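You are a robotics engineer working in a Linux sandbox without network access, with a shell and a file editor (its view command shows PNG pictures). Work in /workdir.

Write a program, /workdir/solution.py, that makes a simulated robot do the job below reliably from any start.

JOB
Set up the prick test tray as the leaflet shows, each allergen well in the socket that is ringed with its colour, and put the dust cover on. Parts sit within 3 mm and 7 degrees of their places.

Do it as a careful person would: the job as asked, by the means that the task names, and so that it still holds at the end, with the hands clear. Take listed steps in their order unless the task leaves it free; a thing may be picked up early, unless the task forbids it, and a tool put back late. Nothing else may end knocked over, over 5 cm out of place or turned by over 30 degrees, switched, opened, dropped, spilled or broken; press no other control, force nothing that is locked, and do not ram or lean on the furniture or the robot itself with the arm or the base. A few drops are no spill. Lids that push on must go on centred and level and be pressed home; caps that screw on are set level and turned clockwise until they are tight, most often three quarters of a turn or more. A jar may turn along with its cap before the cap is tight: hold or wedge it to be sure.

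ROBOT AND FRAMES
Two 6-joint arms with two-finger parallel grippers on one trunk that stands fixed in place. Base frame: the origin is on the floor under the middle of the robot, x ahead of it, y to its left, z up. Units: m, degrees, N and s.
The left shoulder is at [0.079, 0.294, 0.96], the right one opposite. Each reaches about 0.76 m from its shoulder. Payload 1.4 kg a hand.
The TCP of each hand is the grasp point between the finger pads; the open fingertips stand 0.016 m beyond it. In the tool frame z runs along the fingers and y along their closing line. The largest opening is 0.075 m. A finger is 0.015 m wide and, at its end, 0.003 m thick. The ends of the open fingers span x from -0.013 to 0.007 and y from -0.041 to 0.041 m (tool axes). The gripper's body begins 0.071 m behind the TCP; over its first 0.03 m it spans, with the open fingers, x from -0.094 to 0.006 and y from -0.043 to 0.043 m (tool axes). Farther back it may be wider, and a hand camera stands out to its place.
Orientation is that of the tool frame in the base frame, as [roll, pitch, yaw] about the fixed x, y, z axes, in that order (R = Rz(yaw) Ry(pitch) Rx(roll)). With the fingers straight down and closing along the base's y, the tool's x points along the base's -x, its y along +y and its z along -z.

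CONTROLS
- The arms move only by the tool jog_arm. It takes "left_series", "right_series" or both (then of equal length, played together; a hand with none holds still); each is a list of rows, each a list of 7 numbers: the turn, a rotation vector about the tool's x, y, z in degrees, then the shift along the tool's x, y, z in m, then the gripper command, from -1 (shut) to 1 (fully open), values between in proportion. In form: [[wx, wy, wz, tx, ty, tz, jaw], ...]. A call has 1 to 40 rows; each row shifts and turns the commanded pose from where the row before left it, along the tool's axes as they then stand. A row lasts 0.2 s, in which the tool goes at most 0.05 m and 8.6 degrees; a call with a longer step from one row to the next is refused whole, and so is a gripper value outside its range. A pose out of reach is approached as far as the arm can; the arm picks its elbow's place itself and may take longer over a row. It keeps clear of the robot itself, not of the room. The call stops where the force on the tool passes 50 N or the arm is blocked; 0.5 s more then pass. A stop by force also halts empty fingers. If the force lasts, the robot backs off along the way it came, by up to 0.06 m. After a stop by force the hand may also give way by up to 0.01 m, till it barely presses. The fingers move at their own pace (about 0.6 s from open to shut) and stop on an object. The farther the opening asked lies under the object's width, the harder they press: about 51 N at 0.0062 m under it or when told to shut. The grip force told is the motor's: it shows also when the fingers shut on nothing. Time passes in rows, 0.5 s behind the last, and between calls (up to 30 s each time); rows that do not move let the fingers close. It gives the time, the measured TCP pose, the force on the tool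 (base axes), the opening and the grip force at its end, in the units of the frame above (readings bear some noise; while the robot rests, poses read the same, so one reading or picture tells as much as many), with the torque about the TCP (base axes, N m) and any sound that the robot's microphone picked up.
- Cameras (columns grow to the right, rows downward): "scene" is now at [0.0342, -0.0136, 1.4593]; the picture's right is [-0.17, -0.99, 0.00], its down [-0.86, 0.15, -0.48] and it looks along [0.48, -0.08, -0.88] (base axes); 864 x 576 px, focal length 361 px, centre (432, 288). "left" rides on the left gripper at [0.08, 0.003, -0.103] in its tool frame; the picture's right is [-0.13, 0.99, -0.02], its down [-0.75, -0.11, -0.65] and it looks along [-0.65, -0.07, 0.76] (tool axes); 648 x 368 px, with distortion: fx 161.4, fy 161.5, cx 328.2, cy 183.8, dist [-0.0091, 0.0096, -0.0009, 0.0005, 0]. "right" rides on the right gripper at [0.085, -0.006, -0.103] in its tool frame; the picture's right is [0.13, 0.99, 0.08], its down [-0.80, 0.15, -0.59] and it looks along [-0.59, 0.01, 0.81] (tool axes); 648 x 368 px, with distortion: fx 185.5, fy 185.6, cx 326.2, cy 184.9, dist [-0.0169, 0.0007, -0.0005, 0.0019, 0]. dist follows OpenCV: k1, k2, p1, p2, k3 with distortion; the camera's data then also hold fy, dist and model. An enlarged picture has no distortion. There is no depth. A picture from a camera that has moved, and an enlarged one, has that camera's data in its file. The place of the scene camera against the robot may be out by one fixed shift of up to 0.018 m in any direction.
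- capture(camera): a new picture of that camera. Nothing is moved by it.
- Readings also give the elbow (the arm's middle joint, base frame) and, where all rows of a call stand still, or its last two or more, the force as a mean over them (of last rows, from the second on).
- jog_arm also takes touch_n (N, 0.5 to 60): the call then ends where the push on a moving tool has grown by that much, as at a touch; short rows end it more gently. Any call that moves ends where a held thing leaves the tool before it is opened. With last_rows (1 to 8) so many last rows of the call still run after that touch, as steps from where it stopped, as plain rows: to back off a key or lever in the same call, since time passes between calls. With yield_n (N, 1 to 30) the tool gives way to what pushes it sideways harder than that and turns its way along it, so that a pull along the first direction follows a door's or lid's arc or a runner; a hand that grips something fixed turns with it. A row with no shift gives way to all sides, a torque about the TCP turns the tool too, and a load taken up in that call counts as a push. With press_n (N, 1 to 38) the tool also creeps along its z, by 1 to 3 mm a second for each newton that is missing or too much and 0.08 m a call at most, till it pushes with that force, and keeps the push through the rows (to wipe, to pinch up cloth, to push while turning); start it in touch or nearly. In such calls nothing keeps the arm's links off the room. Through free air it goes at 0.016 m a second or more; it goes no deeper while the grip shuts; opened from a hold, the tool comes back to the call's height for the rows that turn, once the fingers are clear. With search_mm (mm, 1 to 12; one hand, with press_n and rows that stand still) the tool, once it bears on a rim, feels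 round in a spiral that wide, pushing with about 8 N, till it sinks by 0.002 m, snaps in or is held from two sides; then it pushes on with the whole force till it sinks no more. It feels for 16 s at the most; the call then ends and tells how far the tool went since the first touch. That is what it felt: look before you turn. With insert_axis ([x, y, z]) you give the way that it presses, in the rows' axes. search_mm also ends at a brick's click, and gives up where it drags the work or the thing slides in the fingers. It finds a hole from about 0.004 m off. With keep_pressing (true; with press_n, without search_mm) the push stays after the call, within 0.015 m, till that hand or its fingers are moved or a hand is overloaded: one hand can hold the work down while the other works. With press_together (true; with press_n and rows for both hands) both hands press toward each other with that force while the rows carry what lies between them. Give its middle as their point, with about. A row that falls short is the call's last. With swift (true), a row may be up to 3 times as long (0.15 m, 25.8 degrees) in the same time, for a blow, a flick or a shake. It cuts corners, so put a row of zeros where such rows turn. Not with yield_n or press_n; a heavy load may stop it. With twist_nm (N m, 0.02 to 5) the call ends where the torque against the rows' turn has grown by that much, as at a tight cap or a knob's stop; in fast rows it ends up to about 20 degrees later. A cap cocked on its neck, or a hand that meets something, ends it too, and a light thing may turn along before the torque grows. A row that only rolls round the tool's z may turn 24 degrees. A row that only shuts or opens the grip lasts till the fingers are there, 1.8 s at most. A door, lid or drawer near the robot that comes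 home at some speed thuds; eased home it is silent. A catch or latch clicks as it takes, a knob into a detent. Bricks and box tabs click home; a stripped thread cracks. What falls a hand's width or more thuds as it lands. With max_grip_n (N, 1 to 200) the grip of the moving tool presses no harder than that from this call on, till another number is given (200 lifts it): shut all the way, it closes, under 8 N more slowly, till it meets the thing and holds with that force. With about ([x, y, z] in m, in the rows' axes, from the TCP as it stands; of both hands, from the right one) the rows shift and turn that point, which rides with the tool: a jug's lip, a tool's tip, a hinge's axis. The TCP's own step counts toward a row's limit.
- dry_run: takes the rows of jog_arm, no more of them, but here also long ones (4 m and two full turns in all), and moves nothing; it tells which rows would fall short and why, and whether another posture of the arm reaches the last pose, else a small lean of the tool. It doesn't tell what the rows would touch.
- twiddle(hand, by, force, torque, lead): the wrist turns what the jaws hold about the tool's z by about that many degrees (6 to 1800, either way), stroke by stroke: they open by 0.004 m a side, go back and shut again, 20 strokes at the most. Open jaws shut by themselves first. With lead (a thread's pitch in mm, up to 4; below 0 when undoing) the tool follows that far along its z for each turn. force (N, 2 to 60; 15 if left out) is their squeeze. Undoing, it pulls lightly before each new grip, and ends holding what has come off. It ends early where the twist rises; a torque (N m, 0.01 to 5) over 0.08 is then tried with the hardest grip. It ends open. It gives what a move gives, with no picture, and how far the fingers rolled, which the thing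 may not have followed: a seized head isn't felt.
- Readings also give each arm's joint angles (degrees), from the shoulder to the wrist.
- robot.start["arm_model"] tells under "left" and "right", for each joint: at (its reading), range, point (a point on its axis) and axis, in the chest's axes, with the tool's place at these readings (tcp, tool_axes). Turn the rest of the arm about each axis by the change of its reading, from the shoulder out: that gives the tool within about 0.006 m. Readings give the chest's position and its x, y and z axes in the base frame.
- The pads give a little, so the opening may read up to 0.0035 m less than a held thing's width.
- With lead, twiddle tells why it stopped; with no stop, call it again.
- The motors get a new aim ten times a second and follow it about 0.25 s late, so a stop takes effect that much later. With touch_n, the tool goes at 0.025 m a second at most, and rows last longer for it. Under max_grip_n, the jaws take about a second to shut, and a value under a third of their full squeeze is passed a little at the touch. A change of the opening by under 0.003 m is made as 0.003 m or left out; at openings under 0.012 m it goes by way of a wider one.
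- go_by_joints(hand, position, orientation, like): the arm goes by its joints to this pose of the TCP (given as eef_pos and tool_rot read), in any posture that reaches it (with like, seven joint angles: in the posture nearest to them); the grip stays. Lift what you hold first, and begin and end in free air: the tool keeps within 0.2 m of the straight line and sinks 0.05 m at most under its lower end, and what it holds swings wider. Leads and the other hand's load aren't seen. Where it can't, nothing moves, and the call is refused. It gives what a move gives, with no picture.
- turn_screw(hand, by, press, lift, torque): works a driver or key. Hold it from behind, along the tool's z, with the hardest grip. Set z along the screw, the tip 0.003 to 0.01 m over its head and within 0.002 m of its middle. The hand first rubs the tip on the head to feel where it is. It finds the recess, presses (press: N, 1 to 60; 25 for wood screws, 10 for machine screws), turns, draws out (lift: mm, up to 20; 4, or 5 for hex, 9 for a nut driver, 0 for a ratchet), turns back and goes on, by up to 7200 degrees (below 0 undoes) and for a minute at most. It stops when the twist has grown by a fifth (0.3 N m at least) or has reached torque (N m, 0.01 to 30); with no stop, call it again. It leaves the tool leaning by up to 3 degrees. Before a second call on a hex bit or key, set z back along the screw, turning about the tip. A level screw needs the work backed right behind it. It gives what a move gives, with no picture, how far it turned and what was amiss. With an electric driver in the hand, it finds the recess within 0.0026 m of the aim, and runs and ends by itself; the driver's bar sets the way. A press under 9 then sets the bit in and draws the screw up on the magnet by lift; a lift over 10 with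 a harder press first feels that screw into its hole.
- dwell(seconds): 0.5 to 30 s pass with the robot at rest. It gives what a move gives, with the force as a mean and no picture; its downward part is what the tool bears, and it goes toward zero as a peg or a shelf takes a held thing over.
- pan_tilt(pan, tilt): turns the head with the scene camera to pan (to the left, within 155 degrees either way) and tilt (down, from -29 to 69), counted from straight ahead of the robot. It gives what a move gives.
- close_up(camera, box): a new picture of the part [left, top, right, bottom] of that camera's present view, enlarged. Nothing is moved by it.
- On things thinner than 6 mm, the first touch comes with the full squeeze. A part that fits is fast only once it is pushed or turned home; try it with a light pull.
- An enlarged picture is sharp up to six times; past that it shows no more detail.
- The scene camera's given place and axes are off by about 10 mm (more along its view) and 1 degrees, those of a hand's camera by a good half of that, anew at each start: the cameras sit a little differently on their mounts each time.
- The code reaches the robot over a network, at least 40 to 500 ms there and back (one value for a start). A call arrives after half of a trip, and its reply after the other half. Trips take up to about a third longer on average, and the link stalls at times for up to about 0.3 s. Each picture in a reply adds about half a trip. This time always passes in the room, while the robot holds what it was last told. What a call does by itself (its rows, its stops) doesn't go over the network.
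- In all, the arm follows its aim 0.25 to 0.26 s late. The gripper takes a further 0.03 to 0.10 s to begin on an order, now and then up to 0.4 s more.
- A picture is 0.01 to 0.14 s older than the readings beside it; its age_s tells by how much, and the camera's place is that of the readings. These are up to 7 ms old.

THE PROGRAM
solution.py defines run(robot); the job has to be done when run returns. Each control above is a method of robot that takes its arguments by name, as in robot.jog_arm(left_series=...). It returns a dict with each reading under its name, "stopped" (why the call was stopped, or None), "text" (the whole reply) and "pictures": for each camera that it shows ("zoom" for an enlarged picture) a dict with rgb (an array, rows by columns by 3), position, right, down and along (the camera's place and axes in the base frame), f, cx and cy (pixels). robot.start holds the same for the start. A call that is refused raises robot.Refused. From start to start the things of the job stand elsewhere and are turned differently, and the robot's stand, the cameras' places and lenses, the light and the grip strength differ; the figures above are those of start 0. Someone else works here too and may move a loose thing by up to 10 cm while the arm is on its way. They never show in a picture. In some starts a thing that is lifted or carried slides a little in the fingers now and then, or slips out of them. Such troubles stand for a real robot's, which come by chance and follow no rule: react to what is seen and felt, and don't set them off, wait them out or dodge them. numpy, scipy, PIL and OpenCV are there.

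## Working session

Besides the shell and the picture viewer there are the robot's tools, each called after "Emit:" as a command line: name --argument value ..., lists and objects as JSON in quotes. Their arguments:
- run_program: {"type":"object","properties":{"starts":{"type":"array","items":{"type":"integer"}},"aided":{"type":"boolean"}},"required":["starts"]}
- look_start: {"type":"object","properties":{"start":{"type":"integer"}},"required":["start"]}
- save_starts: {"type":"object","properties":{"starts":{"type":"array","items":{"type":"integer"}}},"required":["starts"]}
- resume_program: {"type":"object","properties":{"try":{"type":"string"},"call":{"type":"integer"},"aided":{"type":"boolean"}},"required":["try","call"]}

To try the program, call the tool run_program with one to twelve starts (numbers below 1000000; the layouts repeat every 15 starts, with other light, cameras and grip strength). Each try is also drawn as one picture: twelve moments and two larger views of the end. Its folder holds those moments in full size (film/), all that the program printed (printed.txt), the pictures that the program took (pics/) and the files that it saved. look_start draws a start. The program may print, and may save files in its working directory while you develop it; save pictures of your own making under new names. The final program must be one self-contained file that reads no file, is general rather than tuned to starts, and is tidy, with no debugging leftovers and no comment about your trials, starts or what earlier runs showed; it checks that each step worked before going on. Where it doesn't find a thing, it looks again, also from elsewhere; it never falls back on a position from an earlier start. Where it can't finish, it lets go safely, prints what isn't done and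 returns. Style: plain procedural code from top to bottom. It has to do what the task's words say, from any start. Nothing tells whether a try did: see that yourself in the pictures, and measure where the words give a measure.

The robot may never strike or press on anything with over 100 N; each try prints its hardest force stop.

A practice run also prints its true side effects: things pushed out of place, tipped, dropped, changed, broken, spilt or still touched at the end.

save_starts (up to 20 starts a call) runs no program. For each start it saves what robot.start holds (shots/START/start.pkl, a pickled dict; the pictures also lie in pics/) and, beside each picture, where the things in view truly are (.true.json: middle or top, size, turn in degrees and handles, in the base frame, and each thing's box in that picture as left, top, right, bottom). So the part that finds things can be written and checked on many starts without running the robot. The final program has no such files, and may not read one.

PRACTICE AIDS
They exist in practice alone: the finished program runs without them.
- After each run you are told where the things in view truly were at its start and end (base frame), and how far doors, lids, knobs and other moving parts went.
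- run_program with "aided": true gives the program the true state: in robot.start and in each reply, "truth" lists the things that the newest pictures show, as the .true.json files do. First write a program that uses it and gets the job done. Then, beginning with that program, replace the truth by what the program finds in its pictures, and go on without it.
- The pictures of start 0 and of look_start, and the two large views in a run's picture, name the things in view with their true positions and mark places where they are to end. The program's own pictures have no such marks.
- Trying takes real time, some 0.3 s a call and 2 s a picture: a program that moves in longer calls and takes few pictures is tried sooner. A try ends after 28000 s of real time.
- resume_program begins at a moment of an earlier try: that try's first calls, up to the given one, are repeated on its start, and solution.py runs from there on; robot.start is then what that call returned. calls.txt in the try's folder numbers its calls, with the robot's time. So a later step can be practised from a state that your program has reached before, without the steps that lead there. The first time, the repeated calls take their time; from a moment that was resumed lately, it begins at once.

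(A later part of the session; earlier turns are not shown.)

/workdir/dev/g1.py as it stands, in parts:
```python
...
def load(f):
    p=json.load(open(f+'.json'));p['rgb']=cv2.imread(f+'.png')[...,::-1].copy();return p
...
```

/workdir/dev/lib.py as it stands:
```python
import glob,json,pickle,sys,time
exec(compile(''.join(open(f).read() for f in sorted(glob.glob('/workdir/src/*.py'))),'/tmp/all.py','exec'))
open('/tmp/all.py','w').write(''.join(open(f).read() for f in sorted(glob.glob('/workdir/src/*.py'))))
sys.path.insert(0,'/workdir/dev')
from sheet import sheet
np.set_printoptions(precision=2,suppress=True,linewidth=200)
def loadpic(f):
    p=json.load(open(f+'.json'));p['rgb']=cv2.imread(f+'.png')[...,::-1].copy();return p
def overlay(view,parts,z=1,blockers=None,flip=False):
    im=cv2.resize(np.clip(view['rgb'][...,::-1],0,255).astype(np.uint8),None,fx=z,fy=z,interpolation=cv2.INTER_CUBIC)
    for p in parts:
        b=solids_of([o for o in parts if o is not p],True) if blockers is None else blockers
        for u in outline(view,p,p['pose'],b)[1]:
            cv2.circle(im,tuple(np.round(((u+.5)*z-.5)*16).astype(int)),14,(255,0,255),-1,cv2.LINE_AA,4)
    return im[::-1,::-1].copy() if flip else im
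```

```bash
cd /workdir && cat dev/exp1.py dev/exp2.py dev/exp3.py dev/a1.py dev/a2.py dev/a3.py dev/a4.py dev/sheet.py; ls runs runs/008_start0 runs/010_start0 survey/0
```

```text
import pickle
def run(robot):
    log=[]
    tray=pose(turn([0,0,np.radians(8)]),[0.51,-0.045,0.766])
    corners=np.array([[x,y,0] for x in(-.05,.05) for y in(-.11,.11)])
    cmd={}
    for side,sg in(('left',1),('right',-1)):
        robot.go_by_joints(hand=side,position=[0.27,0.42*sg,1.0],orientation=[180,0,180]); cmd[side]=pose(tool_rot(0,0),[0.27,0.42*sg,1.0])
    robot.pan_tilt(pan=0,tilt=60)
    sc=robot.capture(camera='scene')['pictures']['scene']
    uv=project(sc,apply(inv(cam_pose(sc))@tray,[0,0,0]))
    log.append(dict(tag='scene',pic=robot.close_up(camera='scene',box=[int(uv[0])-72,int(uv[1])-48,int(uv[0])+72,int(uv[1])+48])['pictures']['zoom']))
    for side,sg in(('left',1),('right',-1)):
        ch=arm_chain(robot.start,side)
        p0=robot.start['pictures'][side]
        mount=inv(read_pose(robot.start,side))@cam_pose(p0)
        def go(t,jaw=1,tag=None):
            rows=rows_between(cmd[side],t,jaw)+[[0,0,0,0,0,0,jaw]]
            r=robot.jog_arm(**{side+'_series':rows}); cmd[side]=t
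            e=dict(side=side,cmd=t,r={k:v for k,v in r.items() if k not in('pictures','truth')},tag=tag,jaw=jaw)
            if tag:
                uv=project(p0,apply(inv(read_pose(r,side)@mount)@tray,corners))
                lo=np.clip(uv.min(0)-15,0,[648,368]);hi=np.clip(uv.max(0)+15,0,[648,368])
                e['pic']=robot.close_up(camera=side,box=[int(v) for v in(*lo,*hi)])['pictures']['zoom']
            log.append(e); return r
        if side=='left':
            P=[(.40,.20,.90,-30,10),(.35,.10,.86,-30,10),(.30,0,.86,-20,10),(.45,.15,.86,-60,20),(.52,.15,.86,-70,25),(.50,.03,.86,-30,30),(.45,-.04,.86,0,30),(.45,-.04,.86,-70,30),(.40,-.04,.90,-40,10),(.50,-.04,.83,-35,30)]
        else:
            P=[(.40,-.20,.92,30,10),(.35,-.10,.88,30,10),(.30,0,.86,20,10),(.45,-.15,.89,60,20),(.52,-.15,.89,80,20),(.50,-.03,.86,30,30),(.45,0.0,.86,0,30),(.45,0.0,.86,80,25),(.45,-.08,.88,20,0),(.52,-.06,.83,20,25)]
        go(pose(tool_rot(0,0),[.35,.3*sg,.95]))
        for x,y,z,yaw,lean in P:
            t=pose(tool_rot(yaw,lean),[x,y,z])
            q=inverse(ch,t,ch['at'])
            if q is None: print('no ik',side,x,y,z); continue
            r=go(t,1,'big')
            print(side,np.degrees(q).round(1),(np.degrees(read_joints(r,side)-q)).round(1),r['stopped'])
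        for d in ([3,0,0],[3,0,0],[-3,0,0],[-3,0,0],[0,3,0],[0,3,0],[0,-3,0],[0,-3,0],[0,0,6],[0,0,-6],[0,0,-10]):
            t=cmd[side].copy(); t[:3,3]+=np.array(d)/1000
            go(t,1,'small')
        go(pose(tool_rot(0,10),[.40,.10*sg,.92]))
        go(pose(tool_rot(0,10),[.33,.09,.83]) if side=='left' else pose(tool_rot(0,10),[.33,-.22,.85]))
        for jaw in (1,0,-.4,-1):
            robot.jog_arm(**{side+'_series':[[0,0,0,0,0,0,jaw]]})
            r=go(cmd[side],jaw)
            uv=project(p0,apply(inv(mount),[0,0,0]))
            log[-1]['tag']='finger'
            log[-1]['pic']=robot.close_up(camera=side,box=[int(uv[0])-90,int(uv[1])-51,int(uv[0])+90,int(uv[1])+51])['pictures']['zoom']
        go(pose(tool_rot(0,0),[.33,.1*sg,.95]))
        for yaw,lean in ((-90*sg,30),(-90*sg,70)):
            r=go(pose(tool_rot(yaw,lean),[.4,0,.98]))
            uv=project(sc,apply(inv(cam_pose(sc))@cmd[side],[0,0,-.09]))
            log[-1]['tag']='hand'
            log[-1]['pic']=robot.close_up(camera='scene',box=[int(uv[0])-135,int(uv[1])-90,int(uv[0])+135,int(uv[1])+90])['pictures']['zoom']
        go(pose(tool_rot(0,0),[.33,.1*sg,.98]))
        go(pose(tool_rot(0,0),[0.27,0.42*sg,1.0]))
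    pickle.dump(dict(log=log,start=robot.start),open('log.pkl','wb'))
import pickle
def run(robot):
    log=[]
    side='left';ch=arm_chain(robot.start,side)
    robot.go_by_joints(hand='right',position=[0.27,-0.42,1.0],orientation=[180,0,180])
    robot.go_by_joints(hand=side,position=[0.33,0.25,.95],orientation=[180,0,180]); cmd=[pose(tool_rot(0,0),[0.33,0.25,.95])]
    t=pose(tool_rot(-30,28),[.50,0.02,.85]);q0=inverse(ch,t,ch['at'])
    robot.jog_arm(left_series=rows_between(cmd[0],t,0));cmd[0]=t
    def goq(qs,tag):
        rows=[]
        for q in qs:
            t=forward(ch,q)[0];rows+=rows_between(cmd[0],t,0);cmd[0]=t
        r=robot.jog_arm(left_series=rows)
        log.append(dict(tag=tag,q=np.array(q),T=read_pose(r,side),qm=read_joints(r,side),F=r['left_force']))
    for sg,n in((1,16),(-1,32),(1,16)):
        for i in range(n):
            q0=q0+np.radians(.08)*sg*np.array([1,1,-1,1,1,1]);goq([q0,q0],'all')
    rng=np.random.default_rng(0)
    for mode in('plain','dither','slow'):
        for i in range(14):
            q=q0+np.radians(rng.uniform(-1.5,1.5,6))
            d=np.radians([.5,.7,-.7,.8,.8,.8])
            if mode=='plain': goq([q,q],mode)
            if mode=='dither': goq([q+d*a for a in(1,1,-.85,-.85,.7,.7,-.55,-.55,.4,.4,-.3,-.3,.2,.2,-.1,0)],mode)
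            if mode=='slow': goq([q+d*a for a in(1.5,1.5,1.2,.9,.7,.5,.3,.2,.1,0,0)],mode)
    pickle.dump(dict(log=log,ch=ch),open('log.pkl','wb'))
    robot.pan_tilt(pan=120,tilt=0)
import pickle
def run(robot):
    log=[];side='right'
    robot.go_by_joints(hand='left',position=[0.27,0.42,1.0],orientation=[180,0,180])
    robot.go_by_joints(hand='right',position=[0.27,-0.42,1.0],orientation=[180,0,180]);cmd=[pose(tool_rot(0,0),[0.27,-0.42,1.0])]
    robot.pan_tilt(pan=0,tilt=60)
    sc=robot.capture(camera='scene')['pictures']['scene']
    p0=robot.start['pictures'][side];mount=inv(read_pose(robot.start,side))@cam_pose(p0)
    def go(t,jaw):
        r=robot.jog_arm(right_series=rows_between(cmd[0],t,jaw)+[[0,0,0,0,0,0,jaw]]*3);cmd[0]=t;return r
    def zs(p,w=72):
        uv=project(sc,apply(inv(cam_pose(sc)),p)).astype(int).tolist()
        return robot.close_up(camera='scene',box=[uv[0]-w,uv[1]-w*2//3,uv[0]+w,uv[1]+w*2//3])['pictures']['zoom']
    for p in([.52,-.04,.76],[.40,-.05,.76],[.49,-.19,.77],[.51,-.30,.78]): log.append(dict(tag='s',pic=zs(p,84)))
    for x,y,z,yaw,lean in((.5,-.3,.93,0,10),(.5,-.22,.91,60,20),(.52,-.3,.9,100,15),(.55,-.14,.88,0,20),(.52,-.22,.9,-70,15),(.42,-.05,.88,60,10),(.42,-.05,.86,0,10),(.33,-.1,.83,20,25)):
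        r=go(pose(tool_rot(yaw,lean),[x,y,z]),-1)
        log.append(dict(tag='h',T=read_pose(r,side),pic=robot.close_up(camera=side,box=[130,0,500,210])['pictures']['zoom']))
    r=go(pose(tool_rot(20,20),[.33,-.125,.83]),1)
    uv=project(p0,apply(inv(read_pose(r,side)@mount),[.306,-.134,.754])).astype(int).tolist()
    log.append(dict(tag='w',T=read_pose(r,side),pic=robot.close_up(camera=side,box=[uv[0]-70,uv[1]-40,uv[0]+70,uv[1]+40])['pictures']['zoom']))
    go(pose(tool_rot(20,10),[.35,-.1,1.0]),1)
    p=np.array([.35,0.03,1.1]);d=p-sc['position'];d/=np.linalg.norm(d)
    z=np.array([0,1.,0]);z-=d*(z@d);z/=np.linalg.norm(z)
    R=np.c_[d,np.cross(z,d),z]
    for ang,jaw in((0,-1),(0,0),(45,0),(90,-1),(90,1)):
        RR=R@turn([0,0,np.radians(ang+3.5)])
        r=go(pose(RR,p),jaw)
        log.append(dict(tag='f',T=read_pose(r,side),gap=r['right_finger_gap'],pic=zs(apply(read_pose(r,side),[-.03,0,-.04]),84)))
        print(r['stopped'],r['right_joint angles'],r['right_finger_gap'])
    log.append(dict(tag='f',T=read_pose(r,side),gap=r['right_finger_gap'],pic=zs(apply(read_pose(r,side),[0,0,-.12]),150)))
    pickle.dump(dict(log=log),open('log.pkl','wb'))
from v0 import *
import pickle
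np.set_printoptions(precision=1,suppress=True,linewidth=200)
D=pickle.load(open('../runs/008_start0/log.pkl','rb'));L=D['log']
tray=pose(turn([0,0,np.radians(8)]),[0.51,-0.045,0.766])
E=[e for e in L if e['tag'] in('scene','big','small')]
g=[.038,.015]
for it in range(2):
    P,T,W=rings(*g)
    for e in E:
        pic=e['pic']
        X=coarse(pic,inv(cam_pose(pic))@tray,P[::2],T[::2],W[::2],35) if it==0 else e['X']
        e['X'],e['tg'],e['n'],e['ok'],res=refine(pic,X,P,T,W)
        e['good']=(np.abs(res)<.7).sum()
    G=[e for e in E if e['tag']!='small' and e['good']>(60 if it==0 else 130)]
    def f(x):
        P,_,_=rings(*x[:2])
        return np.concatenate([((project(e['pic'],apply(e['X']@dpose(x[2+6*i:8+6*i]),P))-e['tg'])*e['n']).sum(1)[e['ok']] for i,e in enumerate(G)])
    r=least_squares(f,np.r_[g,np.zeros(6*len(G))],loss='cauchy',f_scale=.5,x_scale='jac');g=r.x[:2];print(len(G),list(g),np.median(np.abs(r.fun)))
for e in E:
    Tr=cam_pose(e['pic'])@e['X']
    print(e['tag'],e.get('side'),e['good'],Tr[:3,3]*1000,np.degrees(turn_vec(Tr[:3,:3])), np.degrees(read_joints(e['r'],e['side'])) if 'r' in e else '')
pickle.dump(D,open('/tmp/a1.pkl','wb'))
from v0 import *
import pickle
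np.set_printoptions(precision=2,suppress=True,linewidth=200)
D=pickle.load(open('/tmp/a1.pkl','rb'));L=D['log'];st=D['start']
ch={s:arm_chain(st,s) for s in('left','right')}
mount={s:inv(read_pose(st,s))@cam_pose(st['pictures'][s]) for s in ch}
def geom(chain,q):
    t=np.eye(4);A=[];P=[]
    for i in range(6):
        p=chain['point'][i];A.append(t[:3,:3]@chain['axis'][i]);P.append(apply(t,p))
        rot=turn(chain['axis'][i]*(q[i]-chain['at'][i]));t=t@pose(rot,p-rot@p)
    t=t@chain['tool'];A=np.array(A);P=np.array(P)
    masses=[(1,1.2,(P[1]+P[2])/2),(2,.85,(P[2]+P[3])/2),(3,.46,P[4]),(4,.35,P[5]),(5,.6,apply(t,[-.04,0,-.1]))]
    tau=np.array([sum(np.cross(c-P[i],[0,0,-9.81*m])@A[i] for j,m,c in masses if j>=i) for i in range(6)])
    return t,tau
E=[];last={}
for e in L:
    if 'r' not in e: continue
    s=e['side'];q=read_joints(e['r'],s);T=read_pose(e['r'],s)
    e['fkerr']=(forward(ch[s],q)[0]-T)[:3,3]*1000
    for _ in range(2):
        t,J=forward(ch[s],q);q=q+np.linalg.pinv(J[:3])@(T-t)[:3,3]
    e['q']=q
    if s not in last: last[s]=q.copy()
    b=np.radians(.2)
    last[s]=np.clip(last[s],q-b,q+b);e['lash']=(last[s]-q)/b
    if e.get('good',0)>170: E.append(e);e['tau']=geom(ch[s],q)[1]
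print('fk',np.abs([e['fkerr'] for e in E]).max(0))
def res(x,pr=False):
    tray=pose(turn([0,0,x[3]]),x[:3]);out=[]
    for e in E:
        p=x[5:29] if e['side']=='left' else x[29:53]
        T=forward(ch[e['side']],e['q']+p[:6]+p[6:12]*e['tau']+p[18:24]*e['lash'])[0]@mount[e['side']]@dpose(p[12:18])
        X=e['X'].copy();X[:3,3]*=x[4]
        d=inv(tray)@T@X
        if pr: print(e['side'],e['tag'],d[:3,3]*1000,np.degrees(turn_vec(d[:3,:3])))
        out+=[d[:3,3]/.0005,turn_vec(d[:3,:3])/.002]
    sig=np.r_[[.04]*6,[.003]*3,[.02]*3,[.01]*3,[.005]*3,[.004]*6]
    return np.concatenate(out+[x[5:]/np.tile(sig,2)])
r=least_squares(res,np.r_[.52,-.04,.766,.14,1,np.zeros(48)],loss='soft_l1');x=r.x
res(x,True);print(list(x[:3]),np.degrees(x[3]),x[4]);sd=np.sqrt(np.diag(np.linalg.inv(r.jac.T@r.jac)));print(sd[:5]*1000)
for p in(x[5:29],x[29:]): print(np.degrees(p[:12]),np.degrees(p[12:15]),p[15:18]*1000,np.degrees(p[18:]))
src=open('a2.py').read().split("def res(")[0]
exec(src)
def fit(side,use):
    EE=[e for e in E if e['side']==side]
    sig=np.r_[[.03]*6,np.r_[[.003]*3,[.01]*3]*(1 if 'sag' in use else 1e-3),[.01]*3,[.005]*3,[.004]*6,[.08 if 'tool' in use else 1e-6]*3,[.03 if 'base' in use else 1e-6]*2]
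    def res(x,pr=False):
        tray=pose(turn([0,0,x[3]]),x[:3]);out=[];p=x[5:]*sig
        for e in EE:
            T=forward(ch[side],e['q']+p[:6]+p[6:12]*e['tau']+p[18:24]*e['lash'])[0]@pose(turn(p[24:27]))@mount[side]@dpose(p[12:18])
            X=e['X'].copy();X[:3,3]*=x[4]
            d=inv(tray@pose(turn([p[27],p[28],0])))@T@X
            out+=[d[:3,3]/.0005,turn_vec(d[:3,:3])/.0015]
        return np.concatenate(out+[x[5:],[(x[4]-.997)/.03]])
    r=least_squares(res,np.r_[.52,-.04,.766,.14,1,np.zeros(29)]);x=r.x;p=x[5:]*sig
    print(side,use,round(r.cost,1),x[:3]*1000,np.degrees(x[3]).round(1),x[4].round(4),np.abs(r.fun[:6*len(EE)].reshape(-1,6)[:,:3]).max(0)*.5)
    print('    ',np.degrees(p[:12]),p[15:18]*1000,np.degrees(p[18:24]),np.degrees(p[24:]))
for side in ch:
    for use in ('tool','sag tool','sag base'): fit(side,use)
from kin import *
import pickle,sys
np.set_printoptions(precision=2,suppress=True,linewidth=200)
im=np.full((500,1500,3),255,np.uint8)
for r,s in enumerate((0,4)):
    D=pickle.load(open(f'../runs/009_start{s}/log.pkl','rb'));L=D['log'];ch=D['ch']
    A=[e for e in L if e['tag']=='all'];q=np.degrees([e['q'] for e in A]);m=np.degrees([e['qm'] for e in A]);c=q.mean(0)
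    for j in range(6):
        o=np.array([125+250*j,125+250*r]);pts=np.c_[q[:,j]-c[j],-(m[:,j]-c[j])]*65+o
        cv2.line(im,tuple(o+[-100,100]),tuple(o+[100,-100]),(200,200,200));cv2.polylines(im,[pts.astype(np.int32)],False,(200,0,0))
    for mode in('plain','dither','slow'):
        A=[e for e in L if e['tag']==mode];d=np.degrees([e['qm']-e['q'] for e in A]);p=np.array([(e['T']-forward(ch,e['q'])[0])[:3,3]*1000 for e in A])
        print(s,mode,d.mean(0),d.std(0),p.mean(0),p.std(0),np.std([e['F'] for e in A],0))
cv2.imwrite('/tmp/a.png',im)
import sys,cv2,numpy as np
def sheet(files,out,cols,w):
    ims=[]
    for f in files:
        im=cv2.imread(f) if isinstance(f,str) else f
        ims.append(cv2.resize(im,(w,int(im.shape[0]*w/im.shape[1])),interpolation=cv2.INTER_AREA))
    h=max(i.shape[0] for i in ims)
    ims=[np.pad(i,((0,h-i.shape[0]),(0,0),(0,0))) for i in ims]
    while len(ims)%cols: ims.append(np.zeros_like(ims[0]))
    cv2.imwrite(out,np.vstack([np.hstack(ims[i:i+cols]) for i in range(0,len(ims),cols)]))
if __name__=='__main__':
    sheet(sys.argv[4:],sys.argv[1],int(sys.argv[2]),int(sys.argv[3]))
runs:
002_start1
003_start0
005_start0
006_start1
006_start10
006_start11
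006_start12
006_start2
006_start3
006_start4
006_start5
006_start6
006_start7
006_start8
006_start9
007_start0
007_start13
007_start14
008_start0
009_start0
009_start4
010_start0

runs/008_start0:
calls.txt
film
film.png
log.pkl
pics
printed.txt
solution.py

runs/010_start0:
calls.txt
film
film.png
log.pkl
pics
printed.txt
solution.py

survey/0:
000_left.json
000_left.png
000_right.json
000_right.png
000_scene.json
000_scene.png
004_scene.json
004_scene.png
005_zoom.json
005_zoom.png
006_zoom.json
006_zoom.png
007_zoom.json
007_zoom.png
008_zoom.json
008_zoom.png
009_zoom.json
009_zoom.png
```

```bash
cd /workdir && cat dev/g2.py dev/g3.py dev/g4.py; python3 -c "
import pickle,json
s=pickle.load(open('shots/0/start.pkl','rb'))
for k,v in s.items():
    if k not in('pictures','text'): print(k,v)
"; ls shots/0 shots/0/pics; cat shots/0/pics/*scene.true.json | head -c 1500
```

```text
from lib import *
D=pickle.load(open('/tmp/a1.pkl','rb'));st=D['start']
L3=pickle.load(open('../runs/010_start0/log.pkl','rb'))['log']
S=.944
tray=make_part('tray',1,np.eye(4),list(WELL_COLOURS))
views=[]
for e in D['log']:
    if e['tag'] in('scene','big') and e['good']>170:
        X=e['X'].copy();X[:3,3]*=36/34;views.append(make_view(e['pic'],inv(X)));views[-1]['id']=0 if e['tag']=='scene' else len(views);views[-1]['e']=e
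eye0=views[0]['eye']
for e in L3:
    if e['tag']=='s': views.append(make_view(e['pic'],eye0));views[-1]['id']=0
for k in(6,7,8,9): views.append(make_view(loadpic(f'../survey/0/00{k}_zoom'),eye0));views[-1]['id']=0
TW=shift(.5226,-.0375,.7625)@spin(8.3)
def tot(T):
    T=inv(TW)@T;T[:3,3]/=S;return T
ref=[v for v in views if v.get('e',{}).get('side')=='right'][-1]
fix=inv(tot(camera_pose(ref['e']['pic'])))@ref['eye']
parts=[tray]
sv=[v for v in views if v['id']==0]
def add(kind,T,view,colour=None,reach=.02):
    p=make_part(kind,1,tot(T),colour)
    z=p['pose'][2,3]
    s=slide(view,p,[p['pose']@spin(a) for a in(0,-2,2,-4,4,-6,6)],[],reach)[0]
    s[:3,3]=on_level(view,project(view,s[:3,3]),z)
    p['pose'],sc=refine([view],p,s,[],[.01,.01,5,10,10,.1],reach=.004)
    print(kind,round(sc,2),p['pose'][:3,3]*1000,round(heading(p['pose'][:,0]),1),(p['pose']-tot(T))[:3,3]*1000);parts.append(p)
add('plate',shift(.395,-.052,.761)@spin(-3),sv[2])
for x,y in((.422,-.202),(.456,-.197),(.489,-.192),(.523,-.188),(.557,-.183)): add('applicator',shift(x,y,.772)@spin(98),sv[3],reach=.012)
add('rack',shift(.489,-.192,.772)@spin(8),sv[3])
add('cover',shift(.52,-.295,.744)@spin(96),sv[4],reach=.04)
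add('well',shift(.539,.105,.762),sv[5],'red');add('well',shift(.306,-.134,.754),sv[8],'brown')
add('mat',shift(.465,-.07,.744)@spin(8.3),make_view(loadpic('../survey/0/005_zoom'),eye0),reach=.04)
for e in L3:
    if e['tag']=='h':
        v=make_view(e['pic'],tot(camera_pose(e['pic']))@fix);v['id']=len(views)
        allp=dict(kind='all',mm=MM,colour=None,solids=solids_of(parts[:8]),edges=np.vstack([np.c_[apply(p['pose'],p['edges'][:,:3]),(p['edges'][:,3:12].reshape(-1,3,3)@p['pose'][:3,:3].T).reshape(-1,9),p['edges'][:,12:]] for p in parts[:8]]))
        T,sc=locate([v],allp,[shift(0,0,z) for z in(0,-.004,.004,-.008,.008)],[],.015,[1,1,1,10,10,10],grain=1.5*MM);v['eye']=inv(T)@v['eye'];print(round(sc,2),T[:3,3]*1000)
        views.append(v)
pickle.dump((views,parts),open('/tmp/g2.pkl','wb'))
sheet([overlay(v,parts,flip=v['id']>0) for v in(sv[4],views[-7],make_view(loadpic('../survey/0/005_zoom'),eye0)|dict(id=0),views[-4])],'/tmp/a.png',2,800)
import lib
from lib import *
from scipy.spatial import cKDTree
views,parts=pickle.load(open('/tmp/g2.pkl','rb'))
G=dict(bx=47.3,by=101.4,lz=-8,lx=53.3,ly=108,tz=-20,ry=94.2,rx=36,rw=4.2,rz=7.5,ring=15.8,px=42,py=99,pt=6,ty=96,tx=17,tw=3,th=22,hole=11.6,
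 ax=27,ay=5,az=5,hx=12,hy=3,hz=23,cx=52,cy=106,cz=62,kx=5,ky=21,kz=78,Rx=87,Ry=32,Rz=-30,mx=161,my=300,w0=5.7,w1=8.2,wr=10,wz=15.5,wb=-17,w2=8.5,wh=19)
G={k:v+.013+.0007*i for i,(k,v) in enumerate(G.items())};G0=dict(G);K=list(G)
parts[-1]['pose']=shift(-2*MM,.02,0)@parts[-1]['pose']
def build(g):
    globals().update(g);B=lib.BLOCKS
    B['tray']=[(0,0,bx,by,lz,0,GREY),(0,0,lx,ly,tz,lz,GREY),(0,ry,rx,rw,0,rz,GREY),(0,-ry,rx,rw,0,rz,GREY)]
    B['plate']=[(0,0,px,py,-pt,0,BLUE),(0,ty,tx,tw,0,th,BLUE),(0,-ty,tx,tw,0,th,BLUE)]
    B['applicator']=[(0,0,ax,ay,0,az,TEAL),(0,0,hx,hy,az,hz,TEAL)]
    B['cover']=[(0,0,cx,cy,0,cz,GREY),(0,0,kx,ky,cz,kz,BLUE)];B['rack']=[(0,0,Rx,Ry,Rz,0,GREY)];B['mat']=[(0,0,mx,my,-8,0,GREY)]
    lib.RING_R=ring;lib.PLATE_HOLE_R=hole;lib.WELL_PROFILE[:]=[(w0-.7,15),(w0,wh),(w1,wh),(wr,wz),(wr,wb),(w2,-wh),(0,-wh)]
    return [make_part(p['kind'],1,p['pose'],p['colour']) for p in parts]
base=build(G);dE=[np.zeros((len(p['edges']),3,len(K))) for p in base]
for j,k in enumerate(K):
    for i,p in enumerate(build(G|{k:G[k]+1e-4})): dE[i][:,:,j]=(p['edges'][:,:3]-base[i]['edges'][:,:3])/1e-4
ids=sorted({v['id'] for v in views});nk=len(K);N=nk+6*len(parts)+6*len(ids)
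for it,reach in enumerate([5]*5+[3]*6+[2]*5+[1]*5):
    cur=build(G);dg=np.array([G[k]-G0[k] for k in K])
    for i,p in enumerate(cur): p['edges']=base[i]['edges'].copy();p['edges'][:,:3]+=dE[i]@dg
    H=np.zeros((N,N));b=np.zeros(N);sc={}
    for v in views:
        for i,p in enumerate(cur):
            rows=edge_planes(v,p,p['pose'],solids_of([o for o in cur[:-1] if o is not p]),reach*MM)
            if len(rows)<5: continue
            pts,pl,(h,tol,w)=rows[:,:3],rows[:,3:6],rows[:,6:].T
            d,idx=cKDTree(p['edges'][:,:3]).query(apply(inv(p['pose']),pts))
            D=dE[i][idx]*(d<1e-6)[:,None,None];loc=apply(inv(p['pose']),pts)
            if p['kind']=='well':
                s=d>1e-6;D[s,:2,K.index('wr')]=unit(loc[s,:2])*MM;loc[s,:2]*=G['wr']/10;pts=apply(p['pose'],loc)
            m=((pts*pl).sum(1)-h)/tol;J=np.zeros((len(m),N))
            J[:,:nk]=np.einsum('ni,nik->nk',pl@p['pose'][:3,:3],D)
            J[:,nk+6*i:nk+6*i+6]=np.c_[np.cross(pts-p['pose'][:3,3],pl),pl]
            o=nk+6*len(parts)+6*ids.index(v['id']);J[:,o:o+6]=-np.c_[np.cross(pts-v['eye'][:3,3],pl),pl]
            J/=tol[:,None];t=w/(1+(m/(1.5*reach))**2)**2;H+=(J.T*t)@J;b-=(J.T*t)@m
            sc.setdefault(p['kind'],[]).append(w*np.exp(-(m/2.5)**2));sc.setdefault(v['id'],[]).append(w*np.exp(-(m/2.5)**2))
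    pr=np.r_[[1.]*nk,[1e14]*6,np.tile([1e10,1e10,1e3,1e4,1e4,1e4],len(parts)-1),[1e3]*6*len(ids)]
    H+=np.diag(pr)
    mz=nk+6*(len(parts)-1)+5
    for i,key,sg,ex in((8,None,0,0),(7,'Rz',1,0),(9,'wh',-1,0)):
        a=np.zeros(N);a[nk+6*i+5]=1;a[mz]=-1;e=parts[i]['pose'][2,3]-parts[-1]['pose'][2,3]
        if key: a[K.index(key)]=sg*MM;e+=sg*G[key]*MM
        H+=np.outer(a,a)*1e9;b-=a*e*1e9
    x=np.linalg.solve(H,b)
    for j,k in enumerate(K): G[k]+=x[j]
    for i,p in enumerate(parts): p['pose']=nudged(p['pose'],x[nk+6*i:nk+6*i+6])
    for v in views: o=nk+6*len(parts)+6*ids.index(v['id']);v['eye']=nudged(v['eye'],x[o:o+6])
print({k:round(float(v),1) for k,v in G.items()});print({k:round(float(np.concatenate(v).mean()),2) for k,v in sc.items()})
for p in parts: print(p['kind'],p['pose'][:3,3]*1000,round(heading(p['pose'][:,0]),1))
cur=build(G);pickle.dump((views,cur),open('/tmp/g3.pkl','wb'))
from lib import *
views,parts=pickle.load(open('/tmp/g3.pkl','rb'))
red=parts[9]['pose'].copy();red[2,3]=-.0223+.019
ims=[]
def face(v,T):
    c=T[:3,3];d=unit(v['eye'][:3,3]-c);r=unit(np.cross(UP,d));u=np.cross(d,r)
    A,B=np.meshgrid(np.arange(-16,16,.1),np.arange(26,-26,-.1))
    im=sample(v['rgb'],project(v,c+(A[...,None]*r+B[...,None]*u)*MM))[...,::-1];im=(255*(np.clip(im,0,255)/255)**.7).astype(np.uint8).copy()
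    p=make_part('well',1,T,'red');pts=visible_edges(p,T,v['eye'][:3,3],[])[0];e=v['eye'][:3,3]
    q=e+(pts-e)*(((c-e)@d)/((pts-e)@d))[:,None]-c
    for a,b in zip(q@r/MM,q@u/MM): cv2.circle(im,(int((a+16)*10),int((26-b)*10)),1,(255,255,0),-1)
    cv2.putText(im,'%.0f'%np.degrees(np.arcsin(d[2])),(5,20),0,.6,(0,0,0));return im
cand=sorted([v for v in views if inside(v,project(v,red[:3,3]),30)],key=lambda v:pixel_size(v,red[:3,3]))
for v in cand[:4]:
    T=refine([v],make_part('well',1,red,'red'),red,[],[.1,.1,.1,1,1,.05])[0];print((T-red)[:3,3]*1000);ims.append(face(v,T))
e=[e for e in pickle.load(open('../runs/010_start0/log.pkl','rb'))['log'] if e['tag']=='w'][0]
C=camera_pose(e['pic']);C[:3,3]/=.944;v=make_view(e['pic'],C);p=make_part('well',1,None,'brown')
T,sc=locate([v],p,[shift(*np.array([.306,-.134,.754+z])/.944) for z in(0,.005,-.005)],[],.02,[.5,.5,.1,20,20,20]);print(sc);ims.append(face(v,T))
cv2.imwrite('/tmp/a.png',np.hstack(ims))
stopped None
clock 0.0
left_eef_pos [0.3363, 0.2092, 0.9622]
left_tool_rot [179.7, 0.3, -179.8]
left_force [-1.1, 0.1, -0.7]
left_wrist_torque [-0.01, 0.03, 0.03]
left_finger_gap 0.075
left_grip_force 0.0
left_joint angles [16.0, 13.2, 0.0, 93.8, 72.7, 90.4, 16.2]
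left_elbow [0.137, 0.2778, 1.217]
right_eef_pos [0.2693, -0.4493, 0.9856]
right_tool_rot [-179.0, -0.3, 179.9]
right_force [-0.2, -0.7, -0.1]
right_wrist_torque [0.02, 0.0, 0.02]
right_finger_gap 0.075
right_grip_force 0.0
right_joint angles [-30.0, 4.5, 0.0, 98.7, 76.6, 91.1, -29.9]
right_elbow [0.0951, -0.3198, 1.2231]
chest position [-0.0, 0.0001, 0.9599]
chest axes [[1.0, 0.0003, 0.0], [-0.0003, 1.0, 0.0], [0.0, 0.0, 1.0]]
head pan, tilt [-9.7, 61.1]
arm_model {'left': {'at': [15.99, 13.17, 0.01, 93.84, 72.75, 90.37, 16.21], 'range': [[-148.0, 173.0], [-88.0, 118.0], [0.0, 0.0], [2.0, 175.0], [-88.0, 88.0], [2.0, 178.0], [-118.0, 118.0]], 'point': [[0.06, 0.3, -0.0409], [0.0792, 0.2945, 0.0], [0.0792, 0.2945, 0.0], [0.137, 0.2779, 0.2571], [0.3791, 0.2085, 0.2427], [0.4174, 0.1976, 0.1689], [0.3796, 0.2086, 0.1334]], 'axis': [[0.0, 0.0, -1.0], [0.2754, 0.9613, 0.0], [0.0, 0.0, 0.0], [0.2754, 0.9613, 0.0], [0.2754, 0.9613, 0.0], [0.9613, -0.2754, 0.0042], [-0.0058, -0.005, 1.0]], 'slides': [False, False, False, False, False, False, False], 'tcp': [0.3364, 0.2091, 0.0022], 'tool_axes': [[-1.0, -0.0038, -0.0058], [-0.0039, 1.0, 0.005], [0.0058, 0.005, -1.0]]}, 'right': {'at': [-29.98, 4.51, 0.0, 98.66, 76.57, 91.06, -29.87], 'range': [[-148.0, 173.0], [-88.0, 118.0], [0.0, 0.0], [2.0, 175.0], [-88.0, 88.0], [2.0, 178.0], [-118.0, 118.0]], 'point': [[0.06, -0.3, -0.0409], [0.0773, -0.31, 0.0], [0.0773, -0.31, 0.0], [0.0953, -0.3204, 0.2632], [0.3138, -0.4464, 0.2658], [0.3483, -0.4663, 0.1919], [0.3139, -0.4472, 0.1565]], 'axis': [[0.0, 0.0, 1.0], [0.4997, 0.8662, 0.0], [0.0, 0.0, 0.0], [0.4997, 0.8662, 0.0], [0.4997, 0.8662, 0.0], [-0.8662, 0.4997, -0.0045], [-0.0054, -0.0183, -0.9998]], 'slides': [False, False, False, False, False, False, False], 'tcp': [0.2692, -0.4495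, 0.0257], 'tool_axes': [[-1.0, 0.0021, 0.0053], [0.002, 0.9998, -0.0183], [-0.0054, -0.0183, -0.9998]]}}
shots/0:
pics
start.pkl

shots/0/pics:
000_left.json
000_left.png
000_left.true.json
000_right.json
000_right.png
000_right.true.json
000_scene.json
000_scene.png
000_scene.true.json
{"time_s": 0.0, "things": [{"name": "allergen well", "centre": [0.539, 0.105, 0.762], "size": [0.019, 0.019, 0.036], "yaw": -69.0, "tilt": 0, "foot_top_z": [0.744, 0.78], "box": [344, 249, 355, 264]}, {"name": "allergen well", "centre": [0.306, -0.134, 0.754], "size": [0.019, 0.019, 0.036], "yaw": -170.0, "tilt": 0, "foot_top_z": [0.736, 0.772], "box": [465, 324, 475, 339]}, {"name": "allergen well", "centre": [0.282, 0.036, 0.754], "size": [0.019, 0.019, 0.036], "yaw": -37.0, "tilt": 0, "foot_top_z": [0.736, 0.772], "box": [387, 348, 397, 362]}, {"name": "allergen well", "centre": [0.432, 0.141, 0.762], "size": [0.019, 0.019, 0.036], "yaw": -104.0, "tilt": 0, "foot_top_z": [0.744, 0.78], "box": [330, 291, 342, 305]}, {"name": "allergen well", "centre": [0.495, 0.148, 0.762], "size": [0.019, 0.019, 0.036], "yaw": 77.0, "tilt": 0, "foot_top_z": [0.744, 0.78], "box": [326, 267, 338, 282]}, {"name": "allergen well", "centre": [0.561, 0.271, 0.745], "size": [0.019, 0.019, 0.036], "yaw": -172.0, "tilt": 90, "foot_top_z": [0.735, 0.756], "box": [272, 259, 278, 268]}, {"name": "allergen well", "centre": [0.364, 0.172, 0.762], "size": [0.019, 0.019, 0.036], "yaw": -63.0, "tilt": 0, "foot_top_z": [0.744, 0.78], "box": [317, 321, 330, 335]}, {"name": "allergen well", "centre": [0.594, 0.163, 0.762], "size": [0.019, 0.019, 0.036], "yaw": -143.0, "tilt": 0, "foot_top_z": [0.744, 0.78], "box": [319, 234, 330, 249]}, {"name": "allergen well", "centre": [0.439, 0.195, 0.762], "size": [0.019
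```

View /workdir/survey/0/005_zoom.png

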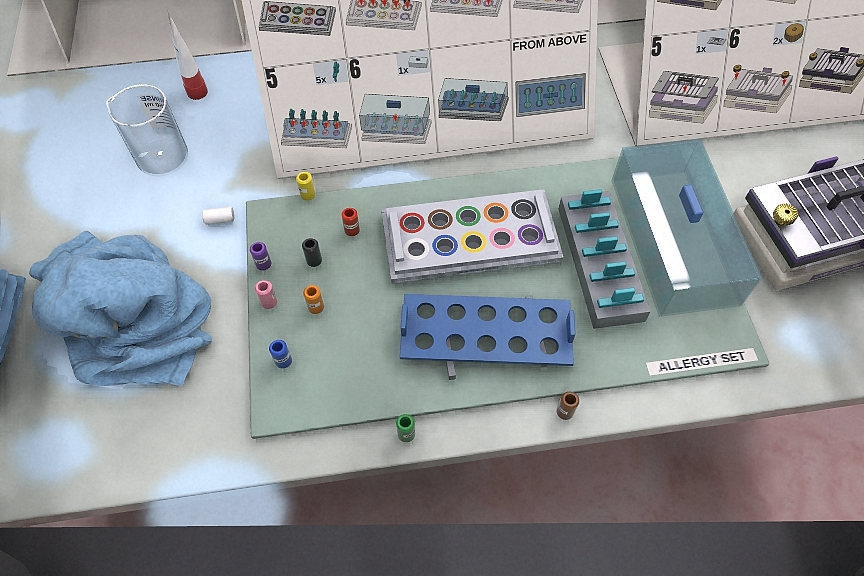

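```bash
cd /workdir && python3 dev/sheet.py /tmp/s1.png 3 640 $(for i in 1 2 3 4 5 6 7 8 9; do echo survey/$i/005_zoom.png; done); python3 dev/sheet.py /tmp/s2.png 3 640 $(for i in 10 11 12 13 14; do echo survey/$i/005_zoom.png; done) survey/0/004_scene.png
```

```text
(no output)
```

View /tmp/s1.png

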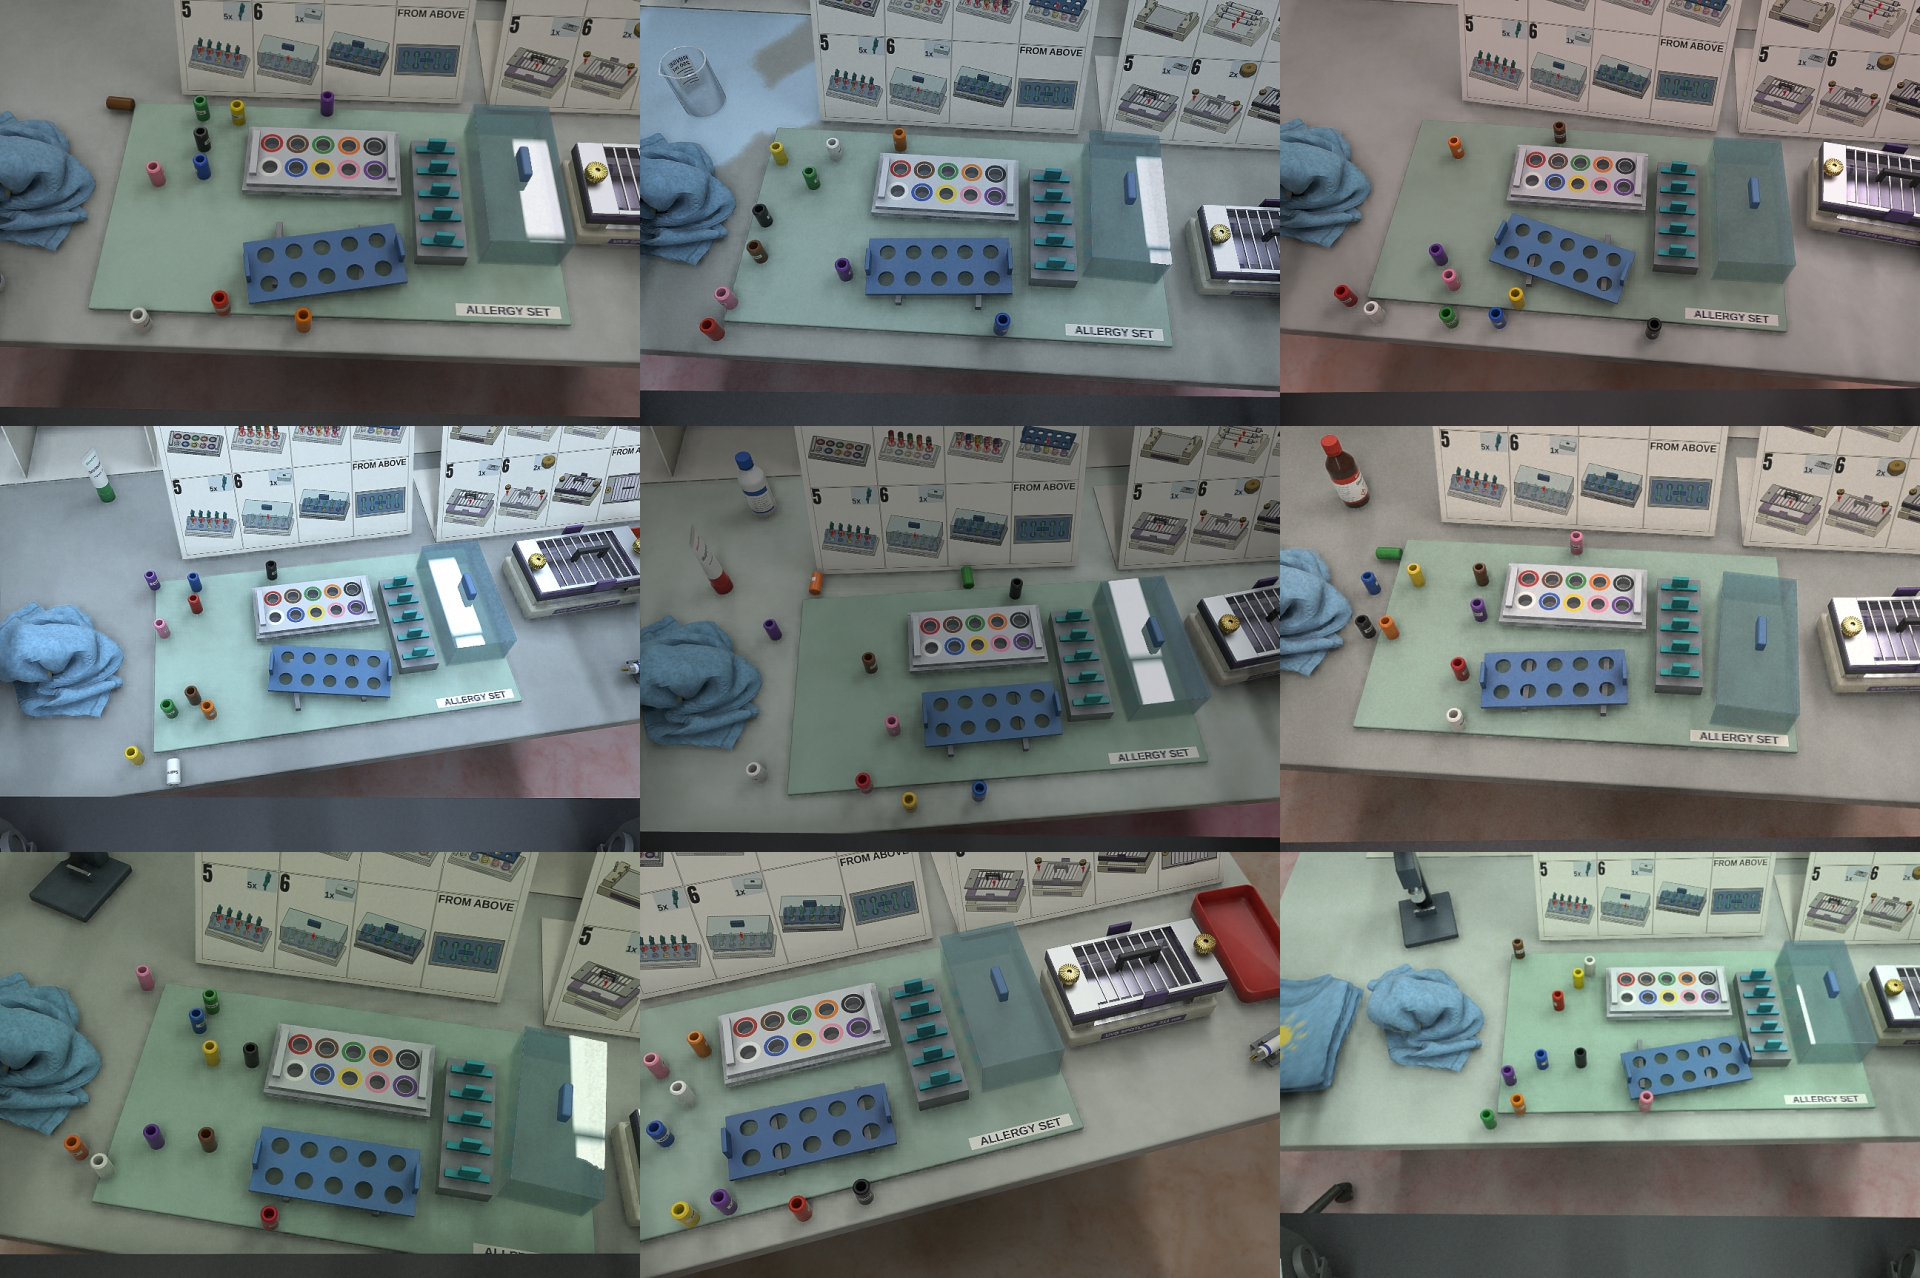

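View /tmp/s2.png

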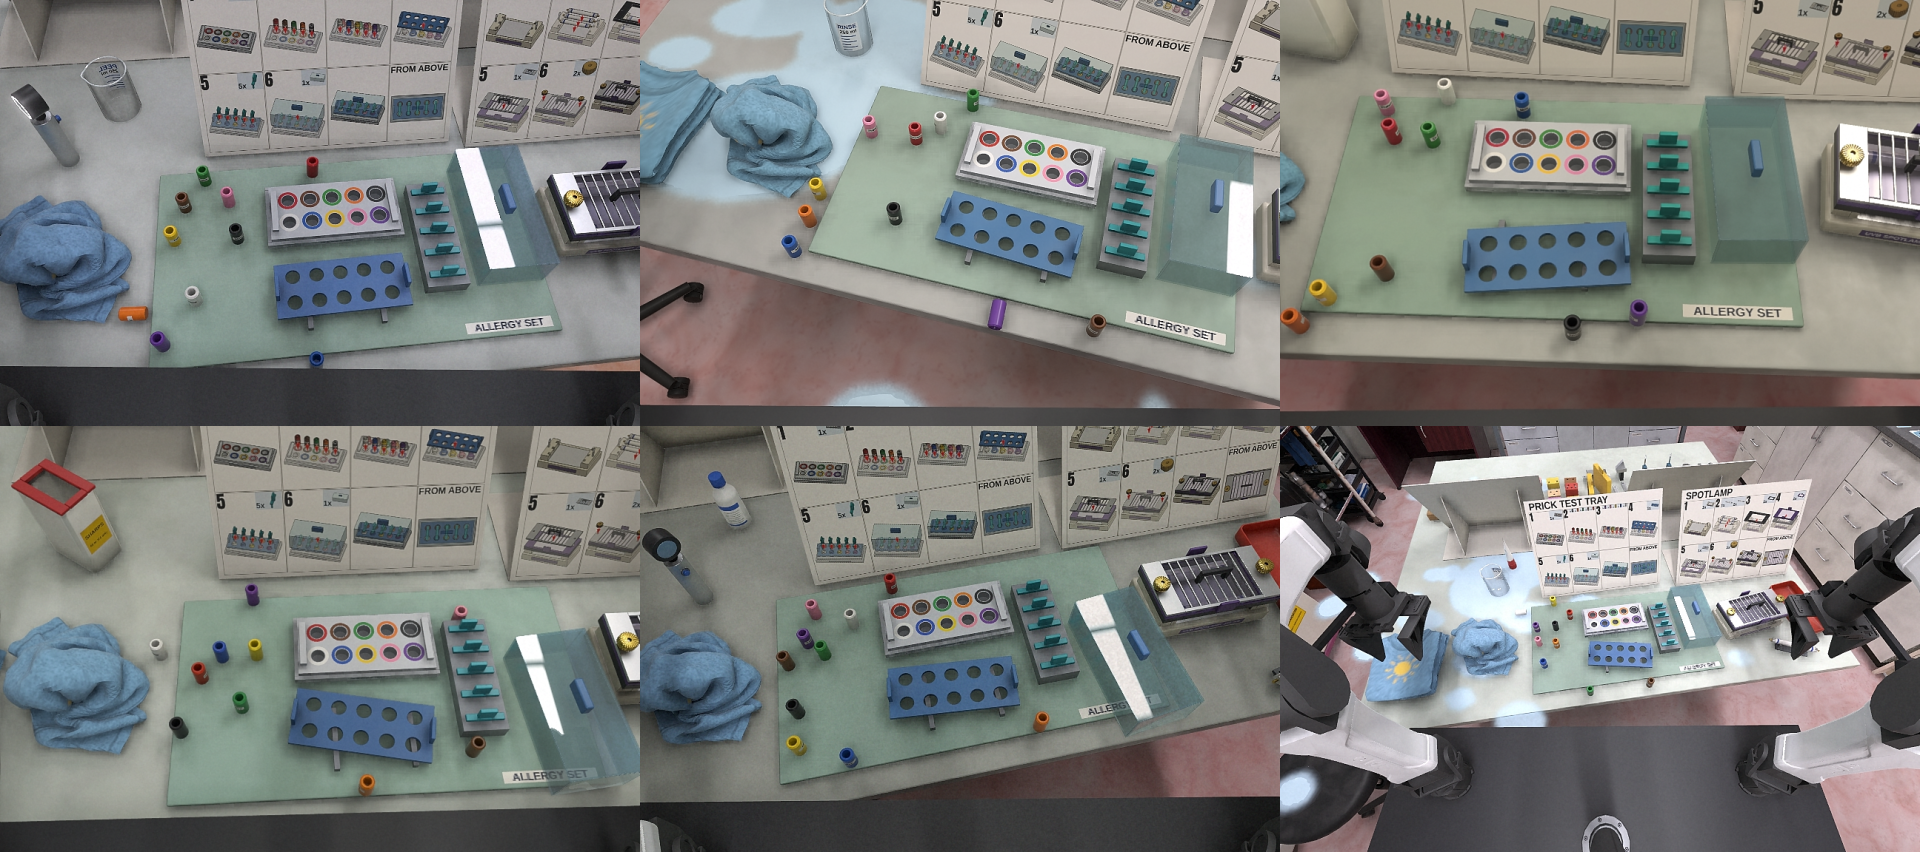

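```bash
cd /workdir/dev && python3 a4.py; python3 a3.py 2>&1 | tail -12; head -c 1200 ../runs/010_start0/calls.txt
```

```text
0 plain [-0.06  0.    0.06  0.   -0.05  0.03] [0.19 0.45 0.25 0.18 0.21 0.2 ] [-0.01  0.41 -0.39] [1.49 2.08 4.28] [1.59 1.04 0.56]
0 dither [ 0.06  0.02  0.11 -0.01 -0.02  0.08] [0.05 0.11 0.22 0.22 0.09 0.06] [-0.6  -0.28 -0.49] [0.52 0.43 1.11] [1.04 0.77 0.31]
0 slow [ 0.21  0.33  0.25 -0.08  0.31  0.28] [0.04 0.19 0.32 0.32 0.14 0.1 ] [-1.88 -0.23 -4.01] [0.39 0.44 0.81] [0.81 0.56 0.54]
4 plain [-0.06  0.01 -0.08  0.1  -0.07 -0.05] [0.18 0.51 0.39 0.32 0.2  0.21] [0.39 0.21 0.03] [1.06 1.87 4.52] [1.7  1.05 0.48]
4 dither [ 0.07 -0.07  0.18 -0.08  0.01  0.07] [0.07 0.14 0.26 0.21 0.1  0.1 ] [-0.6  -0.2  -0.56] [0.7  0.32 0.99] [0.68 0.53 0.66]
4 slow [ 0.16  0.24  0.31 -0.12  0.28  0.3 ] [0.05 0.15 0.25 0.24 0.15 0.15] [-1.71  0.02 -3.88] [0.33 0.41 0.81] [0.8  0.77 0.48]
left tool 222.1 [512.89 -49.29 757.69] 8.1 1.0372 [4.15 2.23 1.56]
     [-0.    3.7  -5.3   9.13  0.7   0.27 -0.    0.    0.    0.   -0.   -0.  ] [-2.54 -3.98 10.54] [ 0.13  0.01 -0.06 -0.06  0.1   0.  ] [ 0.03 -0.36 -0.09  0.    0.  ]
left sag tool 181.7 [510.12 -46.83 770.41] 8.1 1.0327 [4.16 2.32 1.45]
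     [ 0.    0.91 -2.97  9.77  0.77  0.27 -0.    0.13 -0.42  0.84 -0.56 -0.  ] [-2.37 -2.62  9.85] [ 0.13 -0.01 -0.03 -0.06  0.15  0.02] [ 0.06 -0.36 -0.16 -0.    0.  ]
left sag base 177.4 [508.54 -46.06 764.16] 8.1 1.0311 [4.12 2.33 1.63]
     [-0.    1.68 -3.24  9.55  0.71  0.4  -0.    0.12 -0.37  0.83 -0.62 -0.  ] [-1.99 -3.08  9.77] [ 0.15 -0.01 -0.03 -0.07  0.15  0.06] [-0.    0.   -0.    0.36  0.59]
right tool 43.5 [522.66 -37.43 761.96] 8.4 0.9985 [0.7  0.94 0.98]
     [ 0.    0.49  0.69 -0.46 -0.37 -0.31 -0.    0.    0.    0.    0.    0.  ] [ 1.48  2.46 -0.15] [ 0.13  0.09 -0.04 -0.02  0.09  0.01] [-0.46  0.38 -3.43  0.    0.  ]
right sag tool 35.5 [521.8  -38.5  764.63] 8.4 0.9982 [0.53 0.91 1.12]
     [ 0.   -0.29  0.73 -0.03 -0.32 -0.34  0.    0.03 -0.04  0.45  0.88  0.  ] [1.23 1.47 0.66] [ 0.13  0.06 -0.02 -0.01  0.1   0.01] [-0.5  0.2 -3.4  0.   0. ]
right sag base 22.7 [517.63 -37.69 756.62] 8.3 0.9967 [0.6  0.81 0.54]
     [ 0.    0.71  0.72 -0.19 -0.82 -3.02  0.    0.02 -0.02  0.49  0.75  0.  ] [2.24 2.12 0.76] [ 0.14  0.03 -0.01 -0.    0.11  0.  ] [-0.    0.   -0.    0.3   1.16]
1 1.3 s go_by_joints
2 2.1 s go_by_joints
3 3.3 s pan_tilt
4 3.4 s capture
5 3.6 s close_up
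6 3.7 s close_up
7 3.9 s close_up
8 4.0 s close_up
9 7.1 s jog_arm
10 7.2 s close_up
11 10.2 s jog_arm
12 10.3 s close_up
13 12.8 s jog_arm
14 12.9 s close_up
15 17.1 s jog_arm
16 17.2 s close_up
17 20.7 s jog_arm
18 20.9 s close_up
19 26.0 s jog_arm
20 26.1 s close_up
21 29.1 s jog_arm
22 29.2 s close_up
23 31.3 s jog_arm
24 31.4 s close_up
25 32.8 s jog_arm
26 32.9 s close_up
27 35.4 s jog_arm
28 40.1 s jog_arm
29 40.2 s close_up
30 41.9 s jog_arm
31 42.0 s close_up
32 44.7 s jog_arm
33 44.8 s close_up
34 47.4 s jog_arm
35 47.5 s close_up
36 49.4 s jog_arm
37 49.5 s close_up
38 49.6 s close_up
```

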